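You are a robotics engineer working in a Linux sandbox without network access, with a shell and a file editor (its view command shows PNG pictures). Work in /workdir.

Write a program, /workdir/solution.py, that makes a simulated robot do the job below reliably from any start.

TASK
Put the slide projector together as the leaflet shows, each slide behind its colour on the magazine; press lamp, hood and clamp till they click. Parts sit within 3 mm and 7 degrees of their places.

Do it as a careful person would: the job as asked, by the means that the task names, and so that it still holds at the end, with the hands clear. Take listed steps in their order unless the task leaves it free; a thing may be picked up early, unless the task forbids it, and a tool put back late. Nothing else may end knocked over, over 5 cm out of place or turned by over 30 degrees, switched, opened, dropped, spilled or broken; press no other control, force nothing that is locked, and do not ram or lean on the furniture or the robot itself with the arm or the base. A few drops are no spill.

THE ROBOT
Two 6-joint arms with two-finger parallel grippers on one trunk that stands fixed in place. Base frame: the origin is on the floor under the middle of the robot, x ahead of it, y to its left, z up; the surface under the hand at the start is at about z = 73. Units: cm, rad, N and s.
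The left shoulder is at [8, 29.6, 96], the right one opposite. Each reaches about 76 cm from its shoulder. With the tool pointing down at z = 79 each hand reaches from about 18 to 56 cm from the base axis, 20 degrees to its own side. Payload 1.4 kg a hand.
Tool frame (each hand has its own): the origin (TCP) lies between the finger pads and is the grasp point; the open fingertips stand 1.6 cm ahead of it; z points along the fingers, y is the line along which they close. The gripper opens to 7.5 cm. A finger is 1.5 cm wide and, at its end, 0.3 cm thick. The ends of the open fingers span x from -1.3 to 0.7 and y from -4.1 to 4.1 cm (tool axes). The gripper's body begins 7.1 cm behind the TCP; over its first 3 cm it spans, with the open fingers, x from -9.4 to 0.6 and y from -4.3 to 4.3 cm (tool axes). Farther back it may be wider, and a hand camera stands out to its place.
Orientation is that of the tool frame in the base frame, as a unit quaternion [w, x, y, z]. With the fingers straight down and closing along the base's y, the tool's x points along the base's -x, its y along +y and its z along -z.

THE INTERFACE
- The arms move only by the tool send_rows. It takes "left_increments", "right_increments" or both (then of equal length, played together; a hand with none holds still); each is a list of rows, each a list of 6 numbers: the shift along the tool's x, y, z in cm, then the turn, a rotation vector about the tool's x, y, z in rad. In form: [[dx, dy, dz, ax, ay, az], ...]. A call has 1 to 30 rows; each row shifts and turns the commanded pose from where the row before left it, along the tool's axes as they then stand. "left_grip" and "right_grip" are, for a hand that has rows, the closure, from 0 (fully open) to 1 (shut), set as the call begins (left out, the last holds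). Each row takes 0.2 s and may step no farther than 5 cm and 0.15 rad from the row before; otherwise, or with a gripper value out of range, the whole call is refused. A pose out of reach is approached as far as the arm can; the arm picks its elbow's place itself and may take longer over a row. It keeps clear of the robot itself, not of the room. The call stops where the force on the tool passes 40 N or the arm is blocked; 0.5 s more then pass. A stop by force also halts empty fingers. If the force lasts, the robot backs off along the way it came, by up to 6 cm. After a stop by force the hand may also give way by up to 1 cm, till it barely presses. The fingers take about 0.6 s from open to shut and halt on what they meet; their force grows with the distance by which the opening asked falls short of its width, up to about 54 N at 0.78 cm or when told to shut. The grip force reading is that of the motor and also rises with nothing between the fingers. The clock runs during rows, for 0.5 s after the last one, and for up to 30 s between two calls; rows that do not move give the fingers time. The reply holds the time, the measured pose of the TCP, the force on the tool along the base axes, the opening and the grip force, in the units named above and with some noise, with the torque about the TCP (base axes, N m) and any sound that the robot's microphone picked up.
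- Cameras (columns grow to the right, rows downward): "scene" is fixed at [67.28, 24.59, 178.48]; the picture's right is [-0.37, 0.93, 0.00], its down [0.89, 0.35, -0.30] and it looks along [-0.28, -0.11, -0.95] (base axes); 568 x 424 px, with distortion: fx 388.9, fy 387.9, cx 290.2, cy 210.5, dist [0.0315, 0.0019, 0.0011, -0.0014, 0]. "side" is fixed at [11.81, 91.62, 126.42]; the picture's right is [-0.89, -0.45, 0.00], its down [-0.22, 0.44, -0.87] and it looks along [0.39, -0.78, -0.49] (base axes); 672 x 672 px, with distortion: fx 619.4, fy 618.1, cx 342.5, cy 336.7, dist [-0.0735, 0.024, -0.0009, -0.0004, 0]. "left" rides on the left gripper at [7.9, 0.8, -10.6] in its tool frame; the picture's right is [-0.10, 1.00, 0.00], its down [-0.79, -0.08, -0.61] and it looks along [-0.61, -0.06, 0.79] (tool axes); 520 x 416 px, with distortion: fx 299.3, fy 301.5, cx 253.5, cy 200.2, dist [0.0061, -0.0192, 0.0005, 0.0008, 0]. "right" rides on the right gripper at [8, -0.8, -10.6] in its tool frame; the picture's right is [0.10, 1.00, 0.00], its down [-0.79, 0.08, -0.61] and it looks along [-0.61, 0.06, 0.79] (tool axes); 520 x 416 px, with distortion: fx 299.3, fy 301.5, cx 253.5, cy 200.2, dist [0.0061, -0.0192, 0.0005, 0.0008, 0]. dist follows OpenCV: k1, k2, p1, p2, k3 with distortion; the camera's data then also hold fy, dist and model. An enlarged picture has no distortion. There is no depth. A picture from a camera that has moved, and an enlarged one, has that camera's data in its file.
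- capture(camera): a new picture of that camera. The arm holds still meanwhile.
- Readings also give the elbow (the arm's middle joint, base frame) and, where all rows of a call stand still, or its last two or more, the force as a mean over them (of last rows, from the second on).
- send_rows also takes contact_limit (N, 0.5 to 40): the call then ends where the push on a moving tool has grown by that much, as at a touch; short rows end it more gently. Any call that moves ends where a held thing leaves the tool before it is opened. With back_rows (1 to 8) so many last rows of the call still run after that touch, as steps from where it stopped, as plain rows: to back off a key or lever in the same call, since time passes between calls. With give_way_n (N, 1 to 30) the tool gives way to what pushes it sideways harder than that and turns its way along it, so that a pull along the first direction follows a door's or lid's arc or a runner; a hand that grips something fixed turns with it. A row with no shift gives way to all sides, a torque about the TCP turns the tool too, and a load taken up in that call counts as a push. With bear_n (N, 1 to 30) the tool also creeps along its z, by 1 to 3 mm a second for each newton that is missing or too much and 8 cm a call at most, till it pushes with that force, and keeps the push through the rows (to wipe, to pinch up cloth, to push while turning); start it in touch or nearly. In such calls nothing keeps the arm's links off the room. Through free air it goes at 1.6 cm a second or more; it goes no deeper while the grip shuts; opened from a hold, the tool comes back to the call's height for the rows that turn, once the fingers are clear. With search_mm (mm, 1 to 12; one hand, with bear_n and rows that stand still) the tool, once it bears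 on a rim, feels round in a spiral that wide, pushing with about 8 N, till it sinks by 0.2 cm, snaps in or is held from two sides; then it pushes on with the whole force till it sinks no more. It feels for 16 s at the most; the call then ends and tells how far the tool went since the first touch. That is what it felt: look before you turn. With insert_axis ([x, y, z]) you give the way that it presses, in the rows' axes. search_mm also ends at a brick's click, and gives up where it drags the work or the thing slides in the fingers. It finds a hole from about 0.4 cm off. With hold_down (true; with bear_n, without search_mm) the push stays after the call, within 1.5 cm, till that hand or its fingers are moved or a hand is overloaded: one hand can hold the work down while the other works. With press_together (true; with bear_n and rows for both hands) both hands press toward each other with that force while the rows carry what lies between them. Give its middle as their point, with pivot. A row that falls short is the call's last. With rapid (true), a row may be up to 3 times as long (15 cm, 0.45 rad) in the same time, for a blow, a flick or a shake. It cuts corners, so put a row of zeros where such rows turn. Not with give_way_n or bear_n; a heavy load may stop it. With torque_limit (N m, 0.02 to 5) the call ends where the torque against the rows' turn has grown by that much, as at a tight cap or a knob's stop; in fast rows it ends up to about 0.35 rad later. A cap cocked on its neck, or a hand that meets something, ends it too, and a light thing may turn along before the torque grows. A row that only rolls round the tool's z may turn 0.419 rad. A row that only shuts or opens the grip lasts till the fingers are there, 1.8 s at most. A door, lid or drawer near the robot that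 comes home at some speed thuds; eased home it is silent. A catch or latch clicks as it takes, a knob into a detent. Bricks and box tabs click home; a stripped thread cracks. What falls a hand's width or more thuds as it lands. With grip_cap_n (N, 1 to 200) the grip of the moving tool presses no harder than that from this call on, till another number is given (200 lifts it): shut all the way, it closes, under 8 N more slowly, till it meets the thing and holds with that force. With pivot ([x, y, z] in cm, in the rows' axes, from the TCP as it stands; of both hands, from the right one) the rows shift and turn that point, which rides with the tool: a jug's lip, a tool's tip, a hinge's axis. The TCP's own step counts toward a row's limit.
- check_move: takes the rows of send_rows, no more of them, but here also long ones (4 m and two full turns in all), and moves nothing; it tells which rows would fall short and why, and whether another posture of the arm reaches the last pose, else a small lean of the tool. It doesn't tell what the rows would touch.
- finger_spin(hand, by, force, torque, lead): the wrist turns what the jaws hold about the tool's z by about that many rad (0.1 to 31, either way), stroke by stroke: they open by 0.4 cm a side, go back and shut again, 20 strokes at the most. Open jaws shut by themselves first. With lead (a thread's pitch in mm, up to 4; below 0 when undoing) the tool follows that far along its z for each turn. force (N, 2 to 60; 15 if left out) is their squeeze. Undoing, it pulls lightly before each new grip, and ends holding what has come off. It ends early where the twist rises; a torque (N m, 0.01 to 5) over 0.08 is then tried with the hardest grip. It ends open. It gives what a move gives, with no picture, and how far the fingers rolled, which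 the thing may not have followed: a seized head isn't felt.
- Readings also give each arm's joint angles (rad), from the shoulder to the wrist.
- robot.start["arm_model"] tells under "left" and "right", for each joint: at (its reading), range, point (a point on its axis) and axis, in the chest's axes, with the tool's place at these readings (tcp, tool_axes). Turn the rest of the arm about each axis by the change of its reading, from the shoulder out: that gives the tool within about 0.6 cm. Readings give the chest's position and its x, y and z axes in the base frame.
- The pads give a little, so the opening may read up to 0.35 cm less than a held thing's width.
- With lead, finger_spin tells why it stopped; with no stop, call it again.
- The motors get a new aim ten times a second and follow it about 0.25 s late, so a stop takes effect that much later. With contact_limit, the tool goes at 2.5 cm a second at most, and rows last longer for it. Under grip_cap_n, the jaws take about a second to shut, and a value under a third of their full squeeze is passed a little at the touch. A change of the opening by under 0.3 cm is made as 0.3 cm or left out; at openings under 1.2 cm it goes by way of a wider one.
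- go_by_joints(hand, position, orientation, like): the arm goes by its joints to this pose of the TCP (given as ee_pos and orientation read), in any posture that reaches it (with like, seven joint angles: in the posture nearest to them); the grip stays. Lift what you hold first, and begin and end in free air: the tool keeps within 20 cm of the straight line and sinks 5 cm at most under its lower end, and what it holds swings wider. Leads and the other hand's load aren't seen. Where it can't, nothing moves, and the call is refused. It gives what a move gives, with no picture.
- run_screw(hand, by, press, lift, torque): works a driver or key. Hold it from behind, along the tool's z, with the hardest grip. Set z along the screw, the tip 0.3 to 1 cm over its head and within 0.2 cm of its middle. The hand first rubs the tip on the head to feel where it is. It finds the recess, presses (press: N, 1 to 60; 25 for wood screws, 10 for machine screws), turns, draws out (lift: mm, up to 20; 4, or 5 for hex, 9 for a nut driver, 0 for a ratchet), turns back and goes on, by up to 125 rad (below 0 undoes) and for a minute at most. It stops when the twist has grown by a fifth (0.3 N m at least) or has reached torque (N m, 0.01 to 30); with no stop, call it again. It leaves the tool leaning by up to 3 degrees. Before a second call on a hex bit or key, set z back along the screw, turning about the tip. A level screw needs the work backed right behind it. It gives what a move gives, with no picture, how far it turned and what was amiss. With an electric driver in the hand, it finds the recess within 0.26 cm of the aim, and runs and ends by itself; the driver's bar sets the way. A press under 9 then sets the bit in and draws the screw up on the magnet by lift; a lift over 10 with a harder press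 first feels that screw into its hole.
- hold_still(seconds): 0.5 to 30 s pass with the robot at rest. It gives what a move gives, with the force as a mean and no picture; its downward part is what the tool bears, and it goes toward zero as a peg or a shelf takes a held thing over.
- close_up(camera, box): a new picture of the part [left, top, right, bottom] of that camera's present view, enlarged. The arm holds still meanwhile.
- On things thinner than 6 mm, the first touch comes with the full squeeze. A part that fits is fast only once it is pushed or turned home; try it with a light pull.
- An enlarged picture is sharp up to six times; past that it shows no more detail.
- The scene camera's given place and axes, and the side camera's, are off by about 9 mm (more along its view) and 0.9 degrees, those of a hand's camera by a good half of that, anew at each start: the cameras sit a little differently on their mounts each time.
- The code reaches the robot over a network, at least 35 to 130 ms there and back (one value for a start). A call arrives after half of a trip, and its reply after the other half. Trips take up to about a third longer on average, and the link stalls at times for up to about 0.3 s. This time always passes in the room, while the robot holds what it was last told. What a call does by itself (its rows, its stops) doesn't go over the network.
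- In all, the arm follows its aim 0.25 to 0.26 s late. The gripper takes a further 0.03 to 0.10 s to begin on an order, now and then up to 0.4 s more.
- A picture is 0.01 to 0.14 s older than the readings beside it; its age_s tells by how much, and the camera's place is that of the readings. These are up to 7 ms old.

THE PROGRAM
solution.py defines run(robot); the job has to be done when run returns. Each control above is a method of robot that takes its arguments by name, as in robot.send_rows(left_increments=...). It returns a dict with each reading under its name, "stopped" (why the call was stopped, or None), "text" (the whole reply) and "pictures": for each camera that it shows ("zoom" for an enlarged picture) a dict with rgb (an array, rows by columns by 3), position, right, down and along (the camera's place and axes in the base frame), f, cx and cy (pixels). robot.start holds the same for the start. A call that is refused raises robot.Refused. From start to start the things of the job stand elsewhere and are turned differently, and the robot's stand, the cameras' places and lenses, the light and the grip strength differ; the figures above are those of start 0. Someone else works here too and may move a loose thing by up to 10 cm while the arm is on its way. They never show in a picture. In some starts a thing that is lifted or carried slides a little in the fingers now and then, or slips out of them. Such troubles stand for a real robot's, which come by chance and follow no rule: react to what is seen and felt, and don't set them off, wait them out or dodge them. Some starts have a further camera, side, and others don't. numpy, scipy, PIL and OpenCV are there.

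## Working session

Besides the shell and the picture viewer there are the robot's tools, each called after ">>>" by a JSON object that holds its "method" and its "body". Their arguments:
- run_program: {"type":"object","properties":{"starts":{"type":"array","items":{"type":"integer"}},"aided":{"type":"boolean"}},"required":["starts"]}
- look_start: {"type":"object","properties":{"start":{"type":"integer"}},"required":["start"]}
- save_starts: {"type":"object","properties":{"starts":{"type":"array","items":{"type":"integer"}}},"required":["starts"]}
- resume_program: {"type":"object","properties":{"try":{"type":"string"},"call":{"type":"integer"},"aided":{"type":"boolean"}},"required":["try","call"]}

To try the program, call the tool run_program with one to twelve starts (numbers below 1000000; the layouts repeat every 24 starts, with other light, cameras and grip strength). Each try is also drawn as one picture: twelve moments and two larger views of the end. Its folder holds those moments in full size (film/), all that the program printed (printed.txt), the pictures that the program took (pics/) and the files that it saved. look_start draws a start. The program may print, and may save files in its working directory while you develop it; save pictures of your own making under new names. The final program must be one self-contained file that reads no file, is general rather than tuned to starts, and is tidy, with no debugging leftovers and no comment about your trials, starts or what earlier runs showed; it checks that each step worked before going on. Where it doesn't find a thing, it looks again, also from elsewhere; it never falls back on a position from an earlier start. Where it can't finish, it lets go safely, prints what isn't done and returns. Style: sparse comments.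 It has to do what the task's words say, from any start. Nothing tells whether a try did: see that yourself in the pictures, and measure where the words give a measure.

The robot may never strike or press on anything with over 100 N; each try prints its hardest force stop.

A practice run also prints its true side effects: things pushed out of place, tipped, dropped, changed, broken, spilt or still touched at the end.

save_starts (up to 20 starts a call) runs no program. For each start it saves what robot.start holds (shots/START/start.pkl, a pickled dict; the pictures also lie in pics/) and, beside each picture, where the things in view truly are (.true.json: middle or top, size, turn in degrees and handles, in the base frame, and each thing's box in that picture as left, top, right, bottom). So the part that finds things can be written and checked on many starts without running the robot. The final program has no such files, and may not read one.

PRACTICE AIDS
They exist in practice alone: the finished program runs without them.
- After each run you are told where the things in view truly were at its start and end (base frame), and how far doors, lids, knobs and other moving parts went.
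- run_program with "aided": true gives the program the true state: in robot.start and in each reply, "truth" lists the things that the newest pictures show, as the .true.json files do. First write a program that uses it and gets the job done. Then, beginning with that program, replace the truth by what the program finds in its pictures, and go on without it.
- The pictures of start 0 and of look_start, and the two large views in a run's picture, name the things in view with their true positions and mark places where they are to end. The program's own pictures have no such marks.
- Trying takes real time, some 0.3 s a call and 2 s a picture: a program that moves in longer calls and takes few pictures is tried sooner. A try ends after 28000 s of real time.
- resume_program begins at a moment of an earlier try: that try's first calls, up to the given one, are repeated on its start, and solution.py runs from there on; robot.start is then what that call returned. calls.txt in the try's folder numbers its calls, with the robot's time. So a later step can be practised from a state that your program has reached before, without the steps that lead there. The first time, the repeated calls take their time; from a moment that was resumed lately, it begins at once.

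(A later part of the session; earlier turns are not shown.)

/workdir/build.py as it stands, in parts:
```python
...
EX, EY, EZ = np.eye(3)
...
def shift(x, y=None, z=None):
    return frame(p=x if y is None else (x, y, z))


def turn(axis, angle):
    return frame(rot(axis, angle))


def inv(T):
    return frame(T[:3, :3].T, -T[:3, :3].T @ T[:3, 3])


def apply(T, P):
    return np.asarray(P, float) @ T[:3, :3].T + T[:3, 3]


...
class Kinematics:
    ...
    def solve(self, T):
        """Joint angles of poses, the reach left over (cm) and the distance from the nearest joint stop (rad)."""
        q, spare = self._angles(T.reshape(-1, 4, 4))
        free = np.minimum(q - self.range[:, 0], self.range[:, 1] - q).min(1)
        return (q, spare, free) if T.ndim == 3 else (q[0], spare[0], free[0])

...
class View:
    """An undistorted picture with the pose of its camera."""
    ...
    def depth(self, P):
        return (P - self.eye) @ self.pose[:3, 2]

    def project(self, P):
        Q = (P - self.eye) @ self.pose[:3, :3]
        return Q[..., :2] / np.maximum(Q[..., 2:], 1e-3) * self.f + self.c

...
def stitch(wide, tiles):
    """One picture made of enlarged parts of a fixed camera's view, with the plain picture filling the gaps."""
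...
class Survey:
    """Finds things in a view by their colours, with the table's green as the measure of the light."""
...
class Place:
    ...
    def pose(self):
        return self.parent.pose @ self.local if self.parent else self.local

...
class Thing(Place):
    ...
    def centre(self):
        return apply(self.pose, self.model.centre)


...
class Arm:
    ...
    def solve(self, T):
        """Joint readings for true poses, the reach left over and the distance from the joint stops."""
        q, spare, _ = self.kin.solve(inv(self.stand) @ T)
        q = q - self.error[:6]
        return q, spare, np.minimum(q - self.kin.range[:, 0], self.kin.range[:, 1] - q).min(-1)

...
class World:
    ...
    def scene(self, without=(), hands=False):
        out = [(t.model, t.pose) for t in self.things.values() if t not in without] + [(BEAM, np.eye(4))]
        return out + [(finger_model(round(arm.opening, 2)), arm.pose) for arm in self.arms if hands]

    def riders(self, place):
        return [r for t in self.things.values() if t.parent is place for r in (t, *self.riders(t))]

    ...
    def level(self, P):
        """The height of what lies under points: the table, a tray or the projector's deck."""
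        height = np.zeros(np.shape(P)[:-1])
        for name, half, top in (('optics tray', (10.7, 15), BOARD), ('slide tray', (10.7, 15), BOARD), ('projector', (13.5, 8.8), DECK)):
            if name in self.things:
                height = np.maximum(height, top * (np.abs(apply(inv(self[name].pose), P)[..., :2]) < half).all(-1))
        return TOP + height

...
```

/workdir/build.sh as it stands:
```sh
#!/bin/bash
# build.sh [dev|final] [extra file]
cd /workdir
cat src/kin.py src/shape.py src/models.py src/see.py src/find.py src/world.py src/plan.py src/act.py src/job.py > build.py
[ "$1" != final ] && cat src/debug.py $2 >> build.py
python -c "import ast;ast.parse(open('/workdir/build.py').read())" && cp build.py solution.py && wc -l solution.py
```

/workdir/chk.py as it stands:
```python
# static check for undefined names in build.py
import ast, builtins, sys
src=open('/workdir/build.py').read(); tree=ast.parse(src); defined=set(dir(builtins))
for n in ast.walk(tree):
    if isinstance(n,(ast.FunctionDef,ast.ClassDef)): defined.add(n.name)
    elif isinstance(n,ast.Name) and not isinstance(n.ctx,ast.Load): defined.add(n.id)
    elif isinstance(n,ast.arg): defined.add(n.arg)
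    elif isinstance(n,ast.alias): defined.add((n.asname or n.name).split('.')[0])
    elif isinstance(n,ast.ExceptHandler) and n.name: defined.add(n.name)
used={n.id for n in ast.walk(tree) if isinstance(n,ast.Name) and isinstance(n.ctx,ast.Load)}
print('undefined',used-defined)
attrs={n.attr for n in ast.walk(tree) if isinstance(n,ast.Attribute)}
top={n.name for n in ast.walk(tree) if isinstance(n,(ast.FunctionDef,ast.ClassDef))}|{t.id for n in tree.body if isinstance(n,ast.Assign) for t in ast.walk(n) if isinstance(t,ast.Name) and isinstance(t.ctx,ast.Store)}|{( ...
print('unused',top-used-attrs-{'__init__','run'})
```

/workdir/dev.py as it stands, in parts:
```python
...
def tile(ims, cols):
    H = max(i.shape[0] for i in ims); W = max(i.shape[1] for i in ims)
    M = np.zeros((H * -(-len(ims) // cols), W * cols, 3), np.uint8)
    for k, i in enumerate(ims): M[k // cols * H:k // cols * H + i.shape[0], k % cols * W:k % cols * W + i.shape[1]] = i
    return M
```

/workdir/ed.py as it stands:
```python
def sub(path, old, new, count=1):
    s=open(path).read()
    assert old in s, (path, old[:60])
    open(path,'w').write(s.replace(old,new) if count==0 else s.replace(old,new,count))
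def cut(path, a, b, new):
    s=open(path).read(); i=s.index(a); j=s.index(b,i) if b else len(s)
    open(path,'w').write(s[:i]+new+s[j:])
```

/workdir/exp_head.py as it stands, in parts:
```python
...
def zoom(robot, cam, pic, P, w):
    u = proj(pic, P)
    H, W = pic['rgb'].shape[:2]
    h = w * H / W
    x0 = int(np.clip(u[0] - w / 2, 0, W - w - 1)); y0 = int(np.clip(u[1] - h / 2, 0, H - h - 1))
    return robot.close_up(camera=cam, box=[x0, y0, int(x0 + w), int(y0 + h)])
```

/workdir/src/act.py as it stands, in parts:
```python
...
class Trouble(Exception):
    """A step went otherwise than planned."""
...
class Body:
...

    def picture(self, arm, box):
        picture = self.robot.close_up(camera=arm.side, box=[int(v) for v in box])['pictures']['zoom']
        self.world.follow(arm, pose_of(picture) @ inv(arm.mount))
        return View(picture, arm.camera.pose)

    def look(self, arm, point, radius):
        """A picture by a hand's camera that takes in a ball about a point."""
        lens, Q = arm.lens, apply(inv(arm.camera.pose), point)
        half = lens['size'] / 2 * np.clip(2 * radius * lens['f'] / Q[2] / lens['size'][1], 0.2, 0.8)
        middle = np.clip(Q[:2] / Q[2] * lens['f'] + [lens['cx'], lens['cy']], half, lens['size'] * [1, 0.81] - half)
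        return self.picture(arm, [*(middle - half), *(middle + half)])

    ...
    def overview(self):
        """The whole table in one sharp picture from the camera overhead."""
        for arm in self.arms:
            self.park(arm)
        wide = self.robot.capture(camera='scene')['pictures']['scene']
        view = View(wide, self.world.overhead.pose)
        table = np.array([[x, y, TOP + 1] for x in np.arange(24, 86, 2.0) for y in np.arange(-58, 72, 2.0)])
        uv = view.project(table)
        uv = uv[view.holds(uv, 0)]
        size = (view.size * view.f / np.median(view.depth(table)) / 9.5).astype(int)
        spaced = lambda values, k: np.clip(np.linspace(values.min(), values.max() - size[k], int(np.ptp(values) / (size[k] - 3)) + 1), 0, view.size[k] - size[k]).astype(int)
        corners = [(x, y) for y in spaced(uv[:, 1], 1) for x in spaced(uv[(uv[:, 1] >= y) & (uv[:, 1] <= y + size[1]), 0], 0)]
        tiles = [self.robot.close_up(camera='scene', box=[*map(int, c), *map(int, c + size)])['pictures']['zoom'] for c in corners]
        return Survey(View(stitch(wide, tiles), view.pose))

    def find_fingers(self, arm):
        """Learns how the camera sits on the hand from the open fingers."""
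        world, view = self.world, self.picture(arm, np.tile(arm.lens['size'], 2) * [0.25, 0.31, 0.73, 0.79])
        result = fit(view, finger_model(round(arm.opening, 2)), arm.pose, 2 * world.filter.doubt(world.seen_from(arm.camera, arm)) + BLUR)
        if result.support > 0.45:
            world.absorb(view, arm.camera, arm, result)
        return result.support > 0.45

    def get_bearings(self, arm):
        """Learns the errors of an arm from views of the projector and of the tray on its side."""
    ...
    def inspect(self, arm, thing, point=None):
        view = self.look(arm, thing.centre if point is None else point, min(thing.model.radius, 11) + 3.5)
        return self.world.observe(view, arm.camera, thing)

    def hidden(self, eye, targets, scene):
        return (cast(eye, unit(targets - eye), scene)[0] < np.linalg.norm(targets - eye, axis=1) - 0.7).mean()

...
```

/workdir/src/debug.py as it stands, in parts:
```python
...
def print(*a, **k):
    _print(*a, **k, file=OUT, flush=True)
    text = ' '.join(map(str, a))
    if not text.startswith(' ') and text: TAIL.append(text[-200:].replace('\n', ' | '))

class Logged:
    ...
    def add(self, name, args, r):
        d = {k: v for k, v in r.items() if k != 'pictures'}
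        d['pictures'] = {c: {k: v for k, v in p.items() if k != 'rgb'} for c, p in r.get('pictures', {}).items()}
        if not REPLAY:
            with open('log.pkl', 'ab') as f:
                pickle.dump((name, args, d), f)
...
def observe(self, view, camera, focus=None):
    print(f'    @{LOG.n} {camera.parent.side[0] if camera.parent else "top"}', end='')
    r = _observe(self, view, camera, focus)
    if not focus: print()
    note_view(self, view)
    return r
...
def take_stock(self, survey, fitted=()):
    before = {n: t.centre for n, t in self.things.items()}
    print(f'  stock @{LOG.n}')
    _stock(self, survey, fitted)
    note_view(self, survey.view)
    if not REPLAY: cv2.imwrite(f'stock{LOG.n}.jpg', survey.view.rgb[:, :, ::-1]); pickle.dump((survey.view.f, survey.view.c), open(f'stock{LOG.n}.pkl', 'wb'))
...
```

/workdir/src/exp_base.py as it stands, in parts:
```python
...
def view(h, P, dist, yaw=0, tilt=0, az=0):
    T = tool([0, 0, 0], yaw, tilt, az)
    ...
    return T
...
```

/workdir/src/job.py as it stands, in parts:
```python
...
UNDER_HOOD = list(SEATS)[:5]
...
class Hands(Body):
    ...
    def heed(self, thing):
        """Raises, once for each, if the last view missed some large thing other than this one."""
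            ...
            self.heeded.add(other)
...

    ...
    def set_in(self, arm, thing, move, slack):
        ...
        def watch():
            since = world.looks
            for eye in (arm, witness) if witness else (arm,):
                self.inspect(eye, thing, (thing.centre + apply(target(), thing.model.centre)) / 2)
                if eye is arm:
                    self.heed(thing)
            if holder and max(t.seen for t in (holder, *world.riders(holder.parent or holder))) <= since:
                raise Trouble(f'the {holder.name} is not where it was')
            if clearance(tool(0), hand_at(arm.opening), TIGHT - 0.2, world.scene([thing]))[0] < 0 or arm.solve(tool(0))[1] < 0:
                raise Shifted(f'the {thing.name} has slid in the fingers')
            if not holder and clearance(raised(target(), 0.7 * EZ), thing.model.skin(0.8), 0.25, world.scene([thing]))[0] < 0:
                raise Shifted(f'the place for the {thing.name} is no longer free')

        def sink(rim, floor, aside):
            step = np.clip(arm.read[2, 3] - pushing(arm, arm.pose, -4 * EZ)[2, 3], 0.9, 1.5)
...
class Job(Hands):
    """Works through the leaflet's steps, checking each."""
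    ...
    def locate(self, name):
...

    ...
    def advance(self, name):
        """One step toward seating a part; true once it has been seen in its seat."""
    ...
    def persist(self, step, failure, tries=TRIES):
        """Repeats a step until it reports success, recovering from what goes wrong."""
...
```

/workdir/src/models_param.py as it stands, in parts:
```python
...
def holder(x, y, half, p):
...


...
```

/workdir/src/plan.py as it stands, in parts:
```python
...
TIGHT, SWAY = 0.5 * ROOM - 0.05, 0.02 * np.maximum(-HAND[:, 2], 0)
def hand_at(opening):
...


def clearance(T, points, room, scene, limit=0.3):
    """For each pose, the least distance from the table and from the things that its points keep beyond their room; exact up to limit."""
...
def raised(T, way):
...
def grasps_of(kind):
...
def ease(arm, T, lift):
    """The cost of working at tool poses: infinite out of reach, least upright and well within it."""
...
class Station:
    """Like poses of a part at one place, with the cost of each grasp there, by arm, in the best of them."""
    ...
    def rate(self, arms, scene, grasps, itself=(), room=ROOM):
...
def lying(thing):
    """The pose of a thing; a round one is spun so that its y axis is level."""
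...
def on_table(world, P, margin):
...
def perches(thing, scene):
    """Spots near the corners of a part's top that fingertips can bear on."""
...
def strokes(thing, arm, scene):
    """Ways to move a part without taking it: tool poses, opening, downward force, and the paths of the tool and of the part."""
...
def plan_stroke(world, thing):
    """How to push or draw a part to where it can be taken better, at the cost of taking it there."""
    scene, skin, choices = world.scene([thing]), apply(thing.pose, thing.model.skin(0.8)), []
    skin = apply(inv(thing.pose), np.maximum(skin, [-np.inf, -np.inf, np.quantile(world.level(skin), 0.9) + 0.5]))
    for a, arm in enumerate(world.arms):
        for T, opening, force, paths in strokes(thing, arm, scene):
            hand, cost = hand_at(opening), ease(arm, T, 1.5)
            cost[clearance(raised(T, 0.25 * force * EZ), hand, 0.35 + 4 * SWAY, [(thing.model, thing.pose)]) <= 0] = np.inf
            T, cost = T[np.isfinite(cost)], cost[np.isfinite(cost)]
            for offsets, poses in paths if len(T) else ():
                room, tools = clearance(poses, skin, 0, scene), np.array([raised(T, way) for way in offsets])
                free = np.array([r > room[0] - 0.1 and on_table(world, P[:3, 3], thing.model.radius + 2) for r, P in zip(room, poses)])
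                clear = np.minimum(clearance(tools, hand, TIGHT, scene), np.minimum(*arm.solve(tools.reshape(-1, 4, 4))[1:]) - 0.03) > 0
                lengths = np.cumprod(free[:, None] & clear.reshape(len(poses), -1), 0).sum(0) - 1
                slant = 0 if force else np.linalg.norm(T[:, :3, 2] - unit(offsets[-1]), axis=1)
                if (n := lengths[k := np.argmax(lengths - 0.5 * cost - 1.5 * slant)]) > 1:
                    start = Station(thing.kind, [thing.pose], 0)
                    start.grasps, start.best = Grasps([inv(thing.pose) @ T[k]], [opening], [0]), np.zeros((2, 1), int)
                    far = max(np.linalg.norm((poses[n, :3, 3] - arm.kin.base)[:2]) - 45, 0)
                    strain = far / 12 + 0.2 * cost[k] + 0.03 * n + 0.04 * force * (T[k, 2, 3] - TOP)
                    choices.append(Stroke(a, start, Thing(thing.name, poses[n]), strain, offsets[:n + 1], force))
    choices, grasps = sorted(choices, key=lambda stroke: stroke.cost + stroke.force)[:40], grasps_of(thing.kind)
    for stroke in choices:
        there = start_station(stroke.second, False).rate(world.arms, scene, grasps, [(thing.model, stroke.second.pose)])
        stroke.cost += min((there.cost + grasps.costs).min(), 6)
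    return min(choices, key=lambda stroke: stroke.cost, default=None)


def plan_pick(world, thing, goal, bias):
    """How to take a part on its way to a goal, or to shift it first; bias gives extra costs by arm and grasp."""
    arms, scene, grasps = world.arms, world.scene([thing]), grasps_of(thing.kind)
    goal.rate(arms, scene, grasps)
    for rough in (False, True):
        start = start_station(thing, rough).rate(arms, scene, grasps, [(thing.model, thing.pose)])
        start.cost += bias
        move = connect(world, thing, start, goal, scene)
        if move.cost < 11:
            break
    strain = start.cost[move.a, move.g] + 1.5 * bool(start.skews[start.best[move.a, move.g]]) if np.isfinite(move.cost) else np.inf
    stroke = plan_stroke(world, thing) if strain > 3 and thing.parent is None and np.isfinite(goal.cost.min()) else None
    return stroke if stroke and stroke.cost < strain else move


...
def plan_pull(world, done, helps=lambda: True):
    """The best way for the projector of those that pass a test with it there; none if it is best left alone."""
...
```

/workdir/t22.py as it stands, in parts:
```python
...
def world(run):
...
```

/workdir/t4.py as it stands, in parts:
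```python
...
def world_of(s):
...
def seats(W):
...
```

View /workdir/v/a.png

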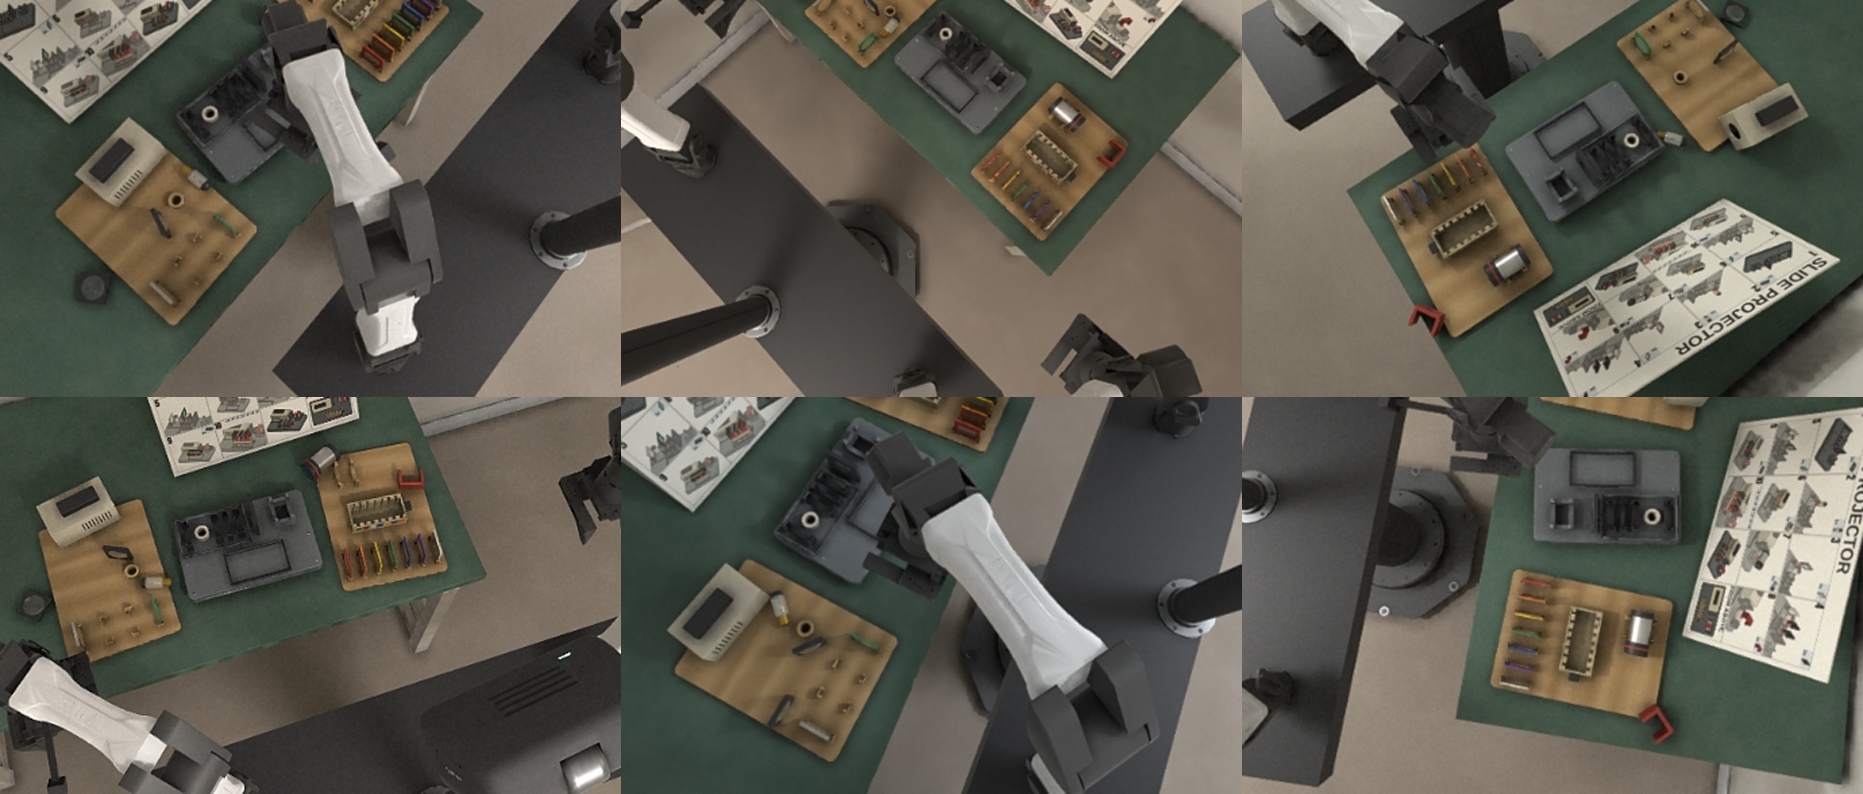

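```bash
cd /workdir && export OMP_NUM_THREADS=1 OPENBLAS_NUM_THREADS=1 && cat > t27.py <<'E'
from t4 import *
np.set_printoptions(precision=1,suppress=True,linewidth=200)
name=sys.argv[1]
for s in map(int,sys.argv[2:]):
    W=world=world_of(s); P=W['projector']
    step=plan_pull(W,[])
    if step is not None: P.local=raised(P.local,step)
    for n,G,stops in seats(W):
        if n==name: break
        W[n].local=G
    thing=W[name]; scene=W.scene([thing]); print(s, thing.pose.round(2))
    skin=apply(thing.pose, thing.model.skin(0.8))
    skin = apply(inv(thing.pose), np.maximum(skin, [-np.inf, -np.inf, np.quantile(world.level(skin), 0.9) + 0.5]))
    print('perches',[apply(inv(thing.pose),P) for P in perches(thing,scene)])
    arm=W.arms[0]
    for T, opening, force, paths in strokes(thing, arm, scene):
        hand, cost = hand_at(opening), ease(arm, T, 1.5); n0=np.isfinite(cost).sum()
        cost[clearance(raised(T, 0.25 * force * EZ), hand, 0.35 + 4 * SWAY, [(thing.model, thing.pose)]) <= 0] = np.inf
        print(force, apply(inv(thing.pose),T[0,:3,3]), 'reach',n0,'clear',np.isfinite(cost).sum(),'%.1f'%cost.min(),'paths',len(paths))
        T, cost = T[np.isfinite(cost)], cost[np.isfinite(cost)]
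        for offsets, poses in paths if len(T) else ():
            room, tools = clearance(poses, skin, 0, scene), np.array([raised(T, way) for way in offsets])
            free = np.array([r > room[0] - 0.1 and on_table(world, P[:3, 3], thing.model.radius + 2) for r, P in zip(room, poses)])
            clear = np.minimum(clearance(tools, hand, TIGHT, scene), np.minimum(*arm.solve(tools.reshape(-1, 4, 4))[1:]) - 0.03) > 0
            lengths = np.cumprod(free[:, None] & clear.reshape(len(poses), -1), 0).sum(0) - 1
            print('     ',offsets[-1][:2],np.cumprod(free).sum()-1,lengths.max(),end=';')
        print()
E
python t27.py hood 18
```

```text
18 [[-0.2 -1.   0.  70.6]
 [ 1.  -0.2 -0.  46.2]
 [ 0.   0.   1.  73.2]
 [ 0.   0.   0.   1. ]]
perches [array([ 5.5, -2.6,  6.8]), array([-5.6, -2.4,  6.8]), array([4.8, 2.6, 6.8]), array([-4.7,  2.7,  6.8])]
4.0 [ 5.6 -2.6  8.3] reach 123 clear 86 0.4 paths 5
      [-9.4 -3.4] 10 10;      [-7.7 -6.4] 10 10;      [-5.  -8.7] 10 10;      [-1.7 -9.8] 10 10;      [ 1.7 -9.8] 10 10;
4.0 [-5.5 -2.3  8.3] reach 132 clear 29 0.5 paths 5
      [-1.7  9.8] 10 10;      [-5.   8.7] 10 10;      [-7.7  6.4] 10 10;      [-9.4  3.4] 10 10;      [-10.   0.] 10 10;
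4.0 [4.9 2.6 8.3] reach 181 clear 181 0.2 paths 6
      [10.  0.] 10 10;      [9.4 3.4] 10 10;      [ 1.7 -9.8] 10 10;      [ 5.  -8.7] 10 10;      [ 7.7 -6.4] 10 10;      [ 9.4 -3.4] 10 10;
4.0 [-4.6  2.7  8.3] reach 182 clear 179 0.2 paths 6
      [10.  0.] 10 10;      [9.4 3.4] 10 10;      [7.7 6.4] 10 10;      [5.  8.7] 10 10;      [1.7 9.8] 10 10;      [-1.7  9.8] 10 10;
0.0 [-8.  -2.5  4.2] reach 183 clear 16 0.6 paths 4
      [-1.4  5.1] 4 4;      [-2.1  7. ] 6 6;      [-2.9  8.8] 8 8;      [-3.9 10.6] 10 10;
0.0 [-8.   2.5  4.2] reach 284 clear 77 0.2 paths 4
      [-1.   5.2] 4 4;      [-1.2  7.2] 6 6;      [-1.2  9.2] 8 8;      [-1.1 11.2] 10 10;
0.0 [ 8.2 -2.5  4.2] reach 176 clear 15 0.6 paths 4
      [ 1.  -5.2] 4 4;      [ 1.2 -7.2] 6 6;      [ 1.2 -9.2] 8 8;      [  1.1 -11.2] 10 10;
0.0 [8.2 2.5 4.2] reach 273 clear 72 0.2 paths 4
      [ 1.4 -5.1] 4 4;      [ 2.1 -7. ] 6 6;      [ 2.9 -8.8] 8 8;      [  3.9 -10.6] 10 10;
0.0 [-5.3 -5.2  4.2] reach 120 clear 0 inf paths 4

0.0 [ 5.5 -5.2  4.2] reach 115 clear 0 inf paths 4

0.0 [-5.3  5.1  4.2] reach 341 clear 225 0.1 paths 4
      [5.  1.6] 4 4;      [6.7 2.7] 6 6;      [8.2 4. ] 8 8;      [9.6 5.5] 10 10;
0.0 [5.5 5.1 4.2] reach 336 clear 227 0.1 paths 4
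      [5.2 0.7] 4 4;      [7.2 0.5] 6 6;      [9.1 0. ] 8 8;      [11.  -0.8] 10 10;
```

```bash
cd /workdir && cat ed.py && sed -n 1,60p src/see.py
```

```text
def sub(path, old, new, count=1):
    s=open(path).read()
    assert old in s, (path, old[:60])
    open(path,'w').write(s.replace(old,new) if count==0 else s.replace(old,new,count))
def cut(path, a, b, new):
    s=open(path).read(); i=s.index(a); j=s.index(b,i) if b else len(s)
    open(path,'w').write(s[:i]+new+s[j:])


import cv2
from numpy.lib.stride_tricks import sliding_window_view
from scipy.optimize import linear_sum_assignment

TONE = np.log(np.array(list(COLOURS.values())) + 25.0)
VAGUE = np.isin(list(COLOURS), ('unknown', 'glass', 'steel'))


def moved(T, delta):
    """T shifted by delta[:3] and turned about its own origin by delta[3:], both in the base's axes."""
    return frame(rot(delta[3:]) @ T[:3, :3], T[:3, 3] + delta[:3])


def sample(image, uv):
    flat = uv.reshape(-1, 2).astype(np.float32)
    flat = np.concatenate([flat, np.zeros((512 - len(flat) % 512, 2), np.float32)]).reshape(-1, 512, 2)
    out = cv2.remap(image, flat[..., 0], flat[..., 1], cv2.INTER_LINEAR, borderMode=cv2.BORDER_REPLICATE)
    return out.reshape(-1, *image.shape[2:])[:uv.size // 2].reshape(*uv.shape[:-1], *image.shape[2:])


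class View:
    """An undistorted picture with the pose of its camera."""

    def __init__(self, picture, pose):
        self.rgb, self.pose = picture['rgb'], pose
        self.f, self.c = float(picture['f']), np.array([picture['cx'], picture['cy']], float)
        self.size = np.array(self.rgb.shape[1::-1])
        self.log = np.log(cv2.GaussianBlur(self.rgb.astype(np.float32), (0, 0), 0.8) + 25)

    @property
    def eye(self):
        return self.pose[:3, 3]

    def depth(self, P):
        return (P - self.eye) @ self.pose[:3, 2]

    def project(self, P):
        Q = (P - self.eye) @ self.pose[:3, :3]
        return Q[..., :2] / np.maximum(Q[..., 2:], 1e-3) * self.f + self.c

    def rays(self, uv):
        return unit(np.concatenate([(uv - self.c) / self.f, np.ones(uv.shape[:-1] + (1,))], -1)) @ self.pose[:3, :3].T

    def on_level(self, uv, z):
        rays = self.rays(np.asarray(uv, float))
        return self.eye + rays * (z - self.eye[2]) / np.minimum(rays[..., 2:], -1e-3)

    def holds(self, uv, margin=3):
        return ((uv >= margin) & (uv <= self.size - 1 - margin)).all(-1)

    def slopes(self, cell):
        soft = cv2.GaussianBlur(self.log, (0, 0), 0.45 * cell)
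        return [cv2.Sobel(soft, -1, x, 1 - x, scale=cell / 16) for x in (1, 0)]

    def cast(self, uv, scene):
        return cast(self.eye, self.rays(uv), scene)
```

```bash
cd /workdir && export OMP_NUM_THREADS=1 OPENBLAS_NUM_THREADS=1 && python - <<'E'
from ed import *
sub('src/act.py','''    def hidden(self, eye''','''    def inspect_from_above(self, thing):
        wide = View(self.robot.start['pictures']['scene'], self.world.overhead.pose)
        size = wide.size * 30 * wide.f / wide.depth(thing.centre) / wide.size[1]
        corner = np.clip(wide.project(thing.centre) - size / 2, 0, wide.size - size)
        return self.world.observe(View(self.zoom('scene', corner, size), wide.pose), self.world.overhead, thing)

    def hidden(self, eye''')
sub('src/act.py','''    def picture(self, arm, box):
        picture = self.robot.close_up(camera=arm.side, box=[int(v) for v in box])['pictures']['zoom']
''','''    def zoom(self, camera, corner, size):
        return self.robot.close_up(camera=camera, box=[int(v) for v in (*corner, *(corner + size))])['pictures']['zoom']

    def picture(self, arm, corner, size):
        picture = self.zoom(arm.side, corner, size)
''')
sub('src/act.py','return self.picture(arm, [*(middle - half), *(middle + half)])','return self.picture(arm, middle - half, 2 * half)')
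sub('src/act.py','''        tiles = [self.robot.close_up(camera='scene', box=[*map(int, c), *map(int, c + size)])['pictures']['zoom'] for c in corners]
        return Survey(View(stitch(wide, tiles), view.pose))''','''        return Survey(View(stitch(wide, [self.zoom('scene', corner, size) for corner in corners]), view.pose))''')
sub('src/act.py',"self.picture(arm, np.tile(arm.lens['size'], 2) * [0.25, 0.31, 0.73, 0.79])","self.picture(arm, arm.lens['size'] * [0.25, 0.31], 0.48 * arm.lens['size'])")
sub('src/job.py','''            since = world.looks
            for eye in (arm, witness) if witness else (arm,):
                self.inspect(eye, thing, (thing.centre + apply(target(), thing.model.centre)) / 2)
                if eye is arm:
                    self.heed(thing)
            if holder and max(t.seen for t in (holder, *world.riders(holder.parent or holder))) <= since:
                raise Trouble(f'the {holder.name} is not where it was')
''','''            since = world.looks
            unseen = lambda: holder and max(t.seen for t in (holder, *world.riders(holder.parent or holder))) <= since
            for eye in (arm, witness) if witness else (arm,):
                self.inspect(eye, thing, (thing.centre + apply(target(), thing.model.centre)) / 2)
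                if eye is arm:
                    self.heed(thing)
            if not witness or unseen():
                self.inspect_from_above(thing)
            if unseen():
                self.firm &= holder not in self.heeded
                self.heeded.add(holder)
                raise Trouble(f'the {holder.name} is not where it was')
''')
cut('src/plan.py','''    choices, grasps = sorted(choices''','''def plan_pick''','''    choices, grasps = sorted(choices, key=lambda stroke: stroke.cost + stroke.force)[:50], grasps_of(thing.kind)
    angles = np.radians(np.arange(-60, 61, 12))
    for stroke in choices:
        end, extra = stroke.second, 2.5 * (angles != 0) + 5 * np.abs(angles)
        there = Station(thing.kind, [shift(end.centre) @ turn(EZ, a) @ shift(-end.centre) @ lying(end) for a in angles], extra=extra)
        stroke.cost += min((there.rate(world.arms, scene, grasps).cost + grasps.costs).min(), 10)
    return min(choices, key=lambda stroke: stroke.cost, default=None)


''')
E
python t26.py hood 1 5 16 & python t26.py hood 18 21 23; wait; python t4.py 18 22 & python t4.py 5 23; wait
```

```text
1 at [59.4 36.3 78. ] yaw -87 goal [45.  13.2 75.8] -97 reach [(54, 7), (85, 51)]
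  start 0 inf 0 0.0
  start 1 2.3 0 -24.000000000000004
  stroke 0 0.0 [ -0.9 -11.2   0. ] cost 1.1 to [56.6 27.4 78. ] -105 tilt 35 4s
5 at [76.2 38.5 77.7] yaw -128 goal [52.2  9.  76. ] -89 reach [(71, 7), (98, 44)]
  start 0 inf 0 0.0
  start 1 3.2 0 -24.000000000000004
  stroke 0 0.0 [ 6.3 -9.   0. ] cost 3.7 to [77.2 32.3 77.7] -170 tilt 70 1s
16 at [65.4 31.5 78. ] yaw -98 goal [50.1  5.2 76. ] -92 reach [(59, 1), (86, 46)]
  start 0 inf 0 0.0
  start 1 3.7 0 -24.000000000000004
  stroke 0 4.0 [-10.   0.   0.] cost 2.6 to [57.  31.9 78. ] -113 tilt 30 2s
18 at [70.7 46.2 77.4] yaw 103 goal [47.6 19.5 75.8] -92 reach [(67, 14), (100, 50)]
  start 0 inf 0 0.0
  start 1 5.3 0 -36.0
  stroke 0 4.0 [-10.   0.   0.] cost 7.0 to [62.  46.9 77.4] 90 tilt 50 2s
21 at [62.  28.5 78.4] yaw -103 goal [48.9  6.3 76.1] -97 reach [(56, -2), (81, 46)]
  start 0 inf 0 0.0
  start 1 2.2 0 -12.000000000000002
  stroke 0 0.0 [ -3.8 -10.6   0. ] cost 1.2 to [56.8 20.7 78.4] -120 tilt 45 4s
23 at [66.5 38.1 77.9] yaw 93 goal [55.2 12.1 76. ] -172 reach [(61, 8), (91, 48)]
  start 0 inf 0 0.0
  start 1 3.6 0 -24.000000000000004
  stroke 0 0.0 [10.7 -2.7  0. ] cost 3.3 to [71.3 34.1 77.9] 50 tilt 70 2s
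5 x=48 pull [-11.  -4.] L w=0.8 c=0.7 tilt=38 |  lamp*4.8 drag0N11cm/70/3.7 hood*11.4 clam*5.8 9s
18 x=43 pull [-11.  -2.] L w=0.8 c=0.3 tilt=22 |  cond*5.3 drag4N10cm/50/7.0 drag0N9cm/70/2.4 hood1.3 clam*8.2 14s
23 x=49 pull [-6.  4.] L w=0.8 c=0.3 tilt=23 |  drag0N11cm/70/3.3 hood*7.6 clam*11.2 maga*3.8 10s
22 x=51 pull [-12.  -4.] L w=0.8 c=1.2 tilt=53 |  lamp*5.4 cond3.2 cond3.2 hood3.5 pull[-0.  4.] drag4N3cm/65/13.5 lens*~13.8 8s
```

```bash
cd /workdir && export OMP_NUM_THREADS=1 OPENBLAS_NUM_THREADS=1 && python t26.py lens 22 5 18; ls runs/023_start70/*.jpg; python stockov.py 023_start70 lens 2 2>&1 | tail -3; cat stockov.py
```

```text
22 at [77.7 -7.5 75.2] yaw 160 goal [ 53.3 -11.   79.3] -97 reach [(81, -28), (75, 17)]
  start 0 inf 0 0.0
  start 1 inf 0 0.0
5 at [ 67.9 -17.7  76.1] yaw -91 goal [52.4 -5.7 79.3] -89 reach [(78, -38), (63, 11)]
  start 0 0.4 1 0.0
  start 1 0.4 1 0.0
  stroke 1 3.5 [-8.5  3.1  0. ] cost 3.5 to [ 59.4 -14.6  76.1] -91 tilt 50 2s
18 at [67.4 -3.8 75.6] yaw 115 goal [47.1  4.9 79.1] -92 reach [(70, -29), (67, 23)]
  start 0 0.8 0 0.0
  start 1 0.8 0 0.0
  stroke 0 3.5 [-1.7  9.8  0. ] cost 3.9 to [65.6  6.1 75.6] 115 tilt 60 2s
runs/023_start70/stock10.jpg
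runs/023_start70/stock40.jpg
runs/023_start70/stock767.jpg
runs/023_start70/stock778.jpg
runs/023_start70/stock789.jpg
runs/023_start70/stock800.jpg
runs/023_start70/stock811.jpg
runs/023_start70/stock822.jpg
runs/023_start70/stock833.jpg
runs/023_start70/stock844.jpg
runs/023_start70/stock855.jpg
runs/023_start70/stock866.jpg
runs/023_start70/stock877.jpg
runs/023_start70/stock888.jpg
runs/023_start70/stock899.jpg
runs/023_start70/stock910.jpg
runs/023_start70/stock921.jpg
runs/023_start70/stock932.jpg
# stockov.py RUN thing cols [n...]: overhead pictures round a thing with all beliefs drawn -> v/a.png
from lib import *
run,name,cols=f'runs/{sys.argv[1]}',sys.argv[2],int(sys.argv[3]); V={}; f=open(run+'/views.pkl','rb')
try:
    while True: v=pickle.load(f); V[v[0]]=v
except EOFError: pass
ns=[int(x) for x in sys.argv[4:]] or sorted(int(re.findall(r'stock(\d+)',x)[0]) for x in glob.glob(run+'/stock*.jpg')); ims=[]; R=int(os.environ.get('R',260)); c0=None
for n in ns:
    _,T,things,_=V[n]; fo,c=pickle.load(open(f'{run}/stock{n}.pkl','rb'))
    view=View(dict(rgb=cv2.imread(f'{run}/stock{n}.jpg')[:,:,::-1],f=fo,cx=c[0],cy=c[1]),T)
    im=draw(view,[(MODELS[k.rstrip(' 12')],P) for k,P in things.items() if k!='leaflet'],s=1,spacing=1.5)
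    if name in things: c0=view.project(apply(things[name],MODELS[name.rstrip(' 12')].centre)).astype(int)
    im=cv2.resize(np.pad(im,((R,R),(R,R),(0,0)))[c0[1]:c0[1]+2*R,c0[0]:c0[0]+2*R],(380,380),interpolation=cv2.INTER_AREA); cv2.putText(im,str(n),(3,14),0,.5,(0,255,255)); ims.append(im)
ims+=[ims[0]*0]*(-len(ims)%cols); cv2.imwrite('v/a.png',np.vstack([np.hstack(ims[k:k+cols]) for k in range(0,len(ims),cols)]))
```

```bash
cd /workdir && cat > x.py <<'E'
def go(self):
    self.locate('projector')
    for arm in self.arms:
        with suppress(Trouble):
            self.get_bearings(arm)
    self.done = list(UNDER_HOOD)
    n = 'lens' if self.world['lens'].centre[0] > 75 else 'hood'
    self.persist(lambda: self.advance(n), 'failed', 8); self.done.append(n)
Job.assemble = go
_sv = Job.survey
Job.survey = lambda self: self.world.take_stock(self.overview(), [])
E
./build.sh dev x.py && python chk.py
```

```text
2637 solution.py
undefined set()
unused {'__getitem__', '_sv', '__getattr__'}
```

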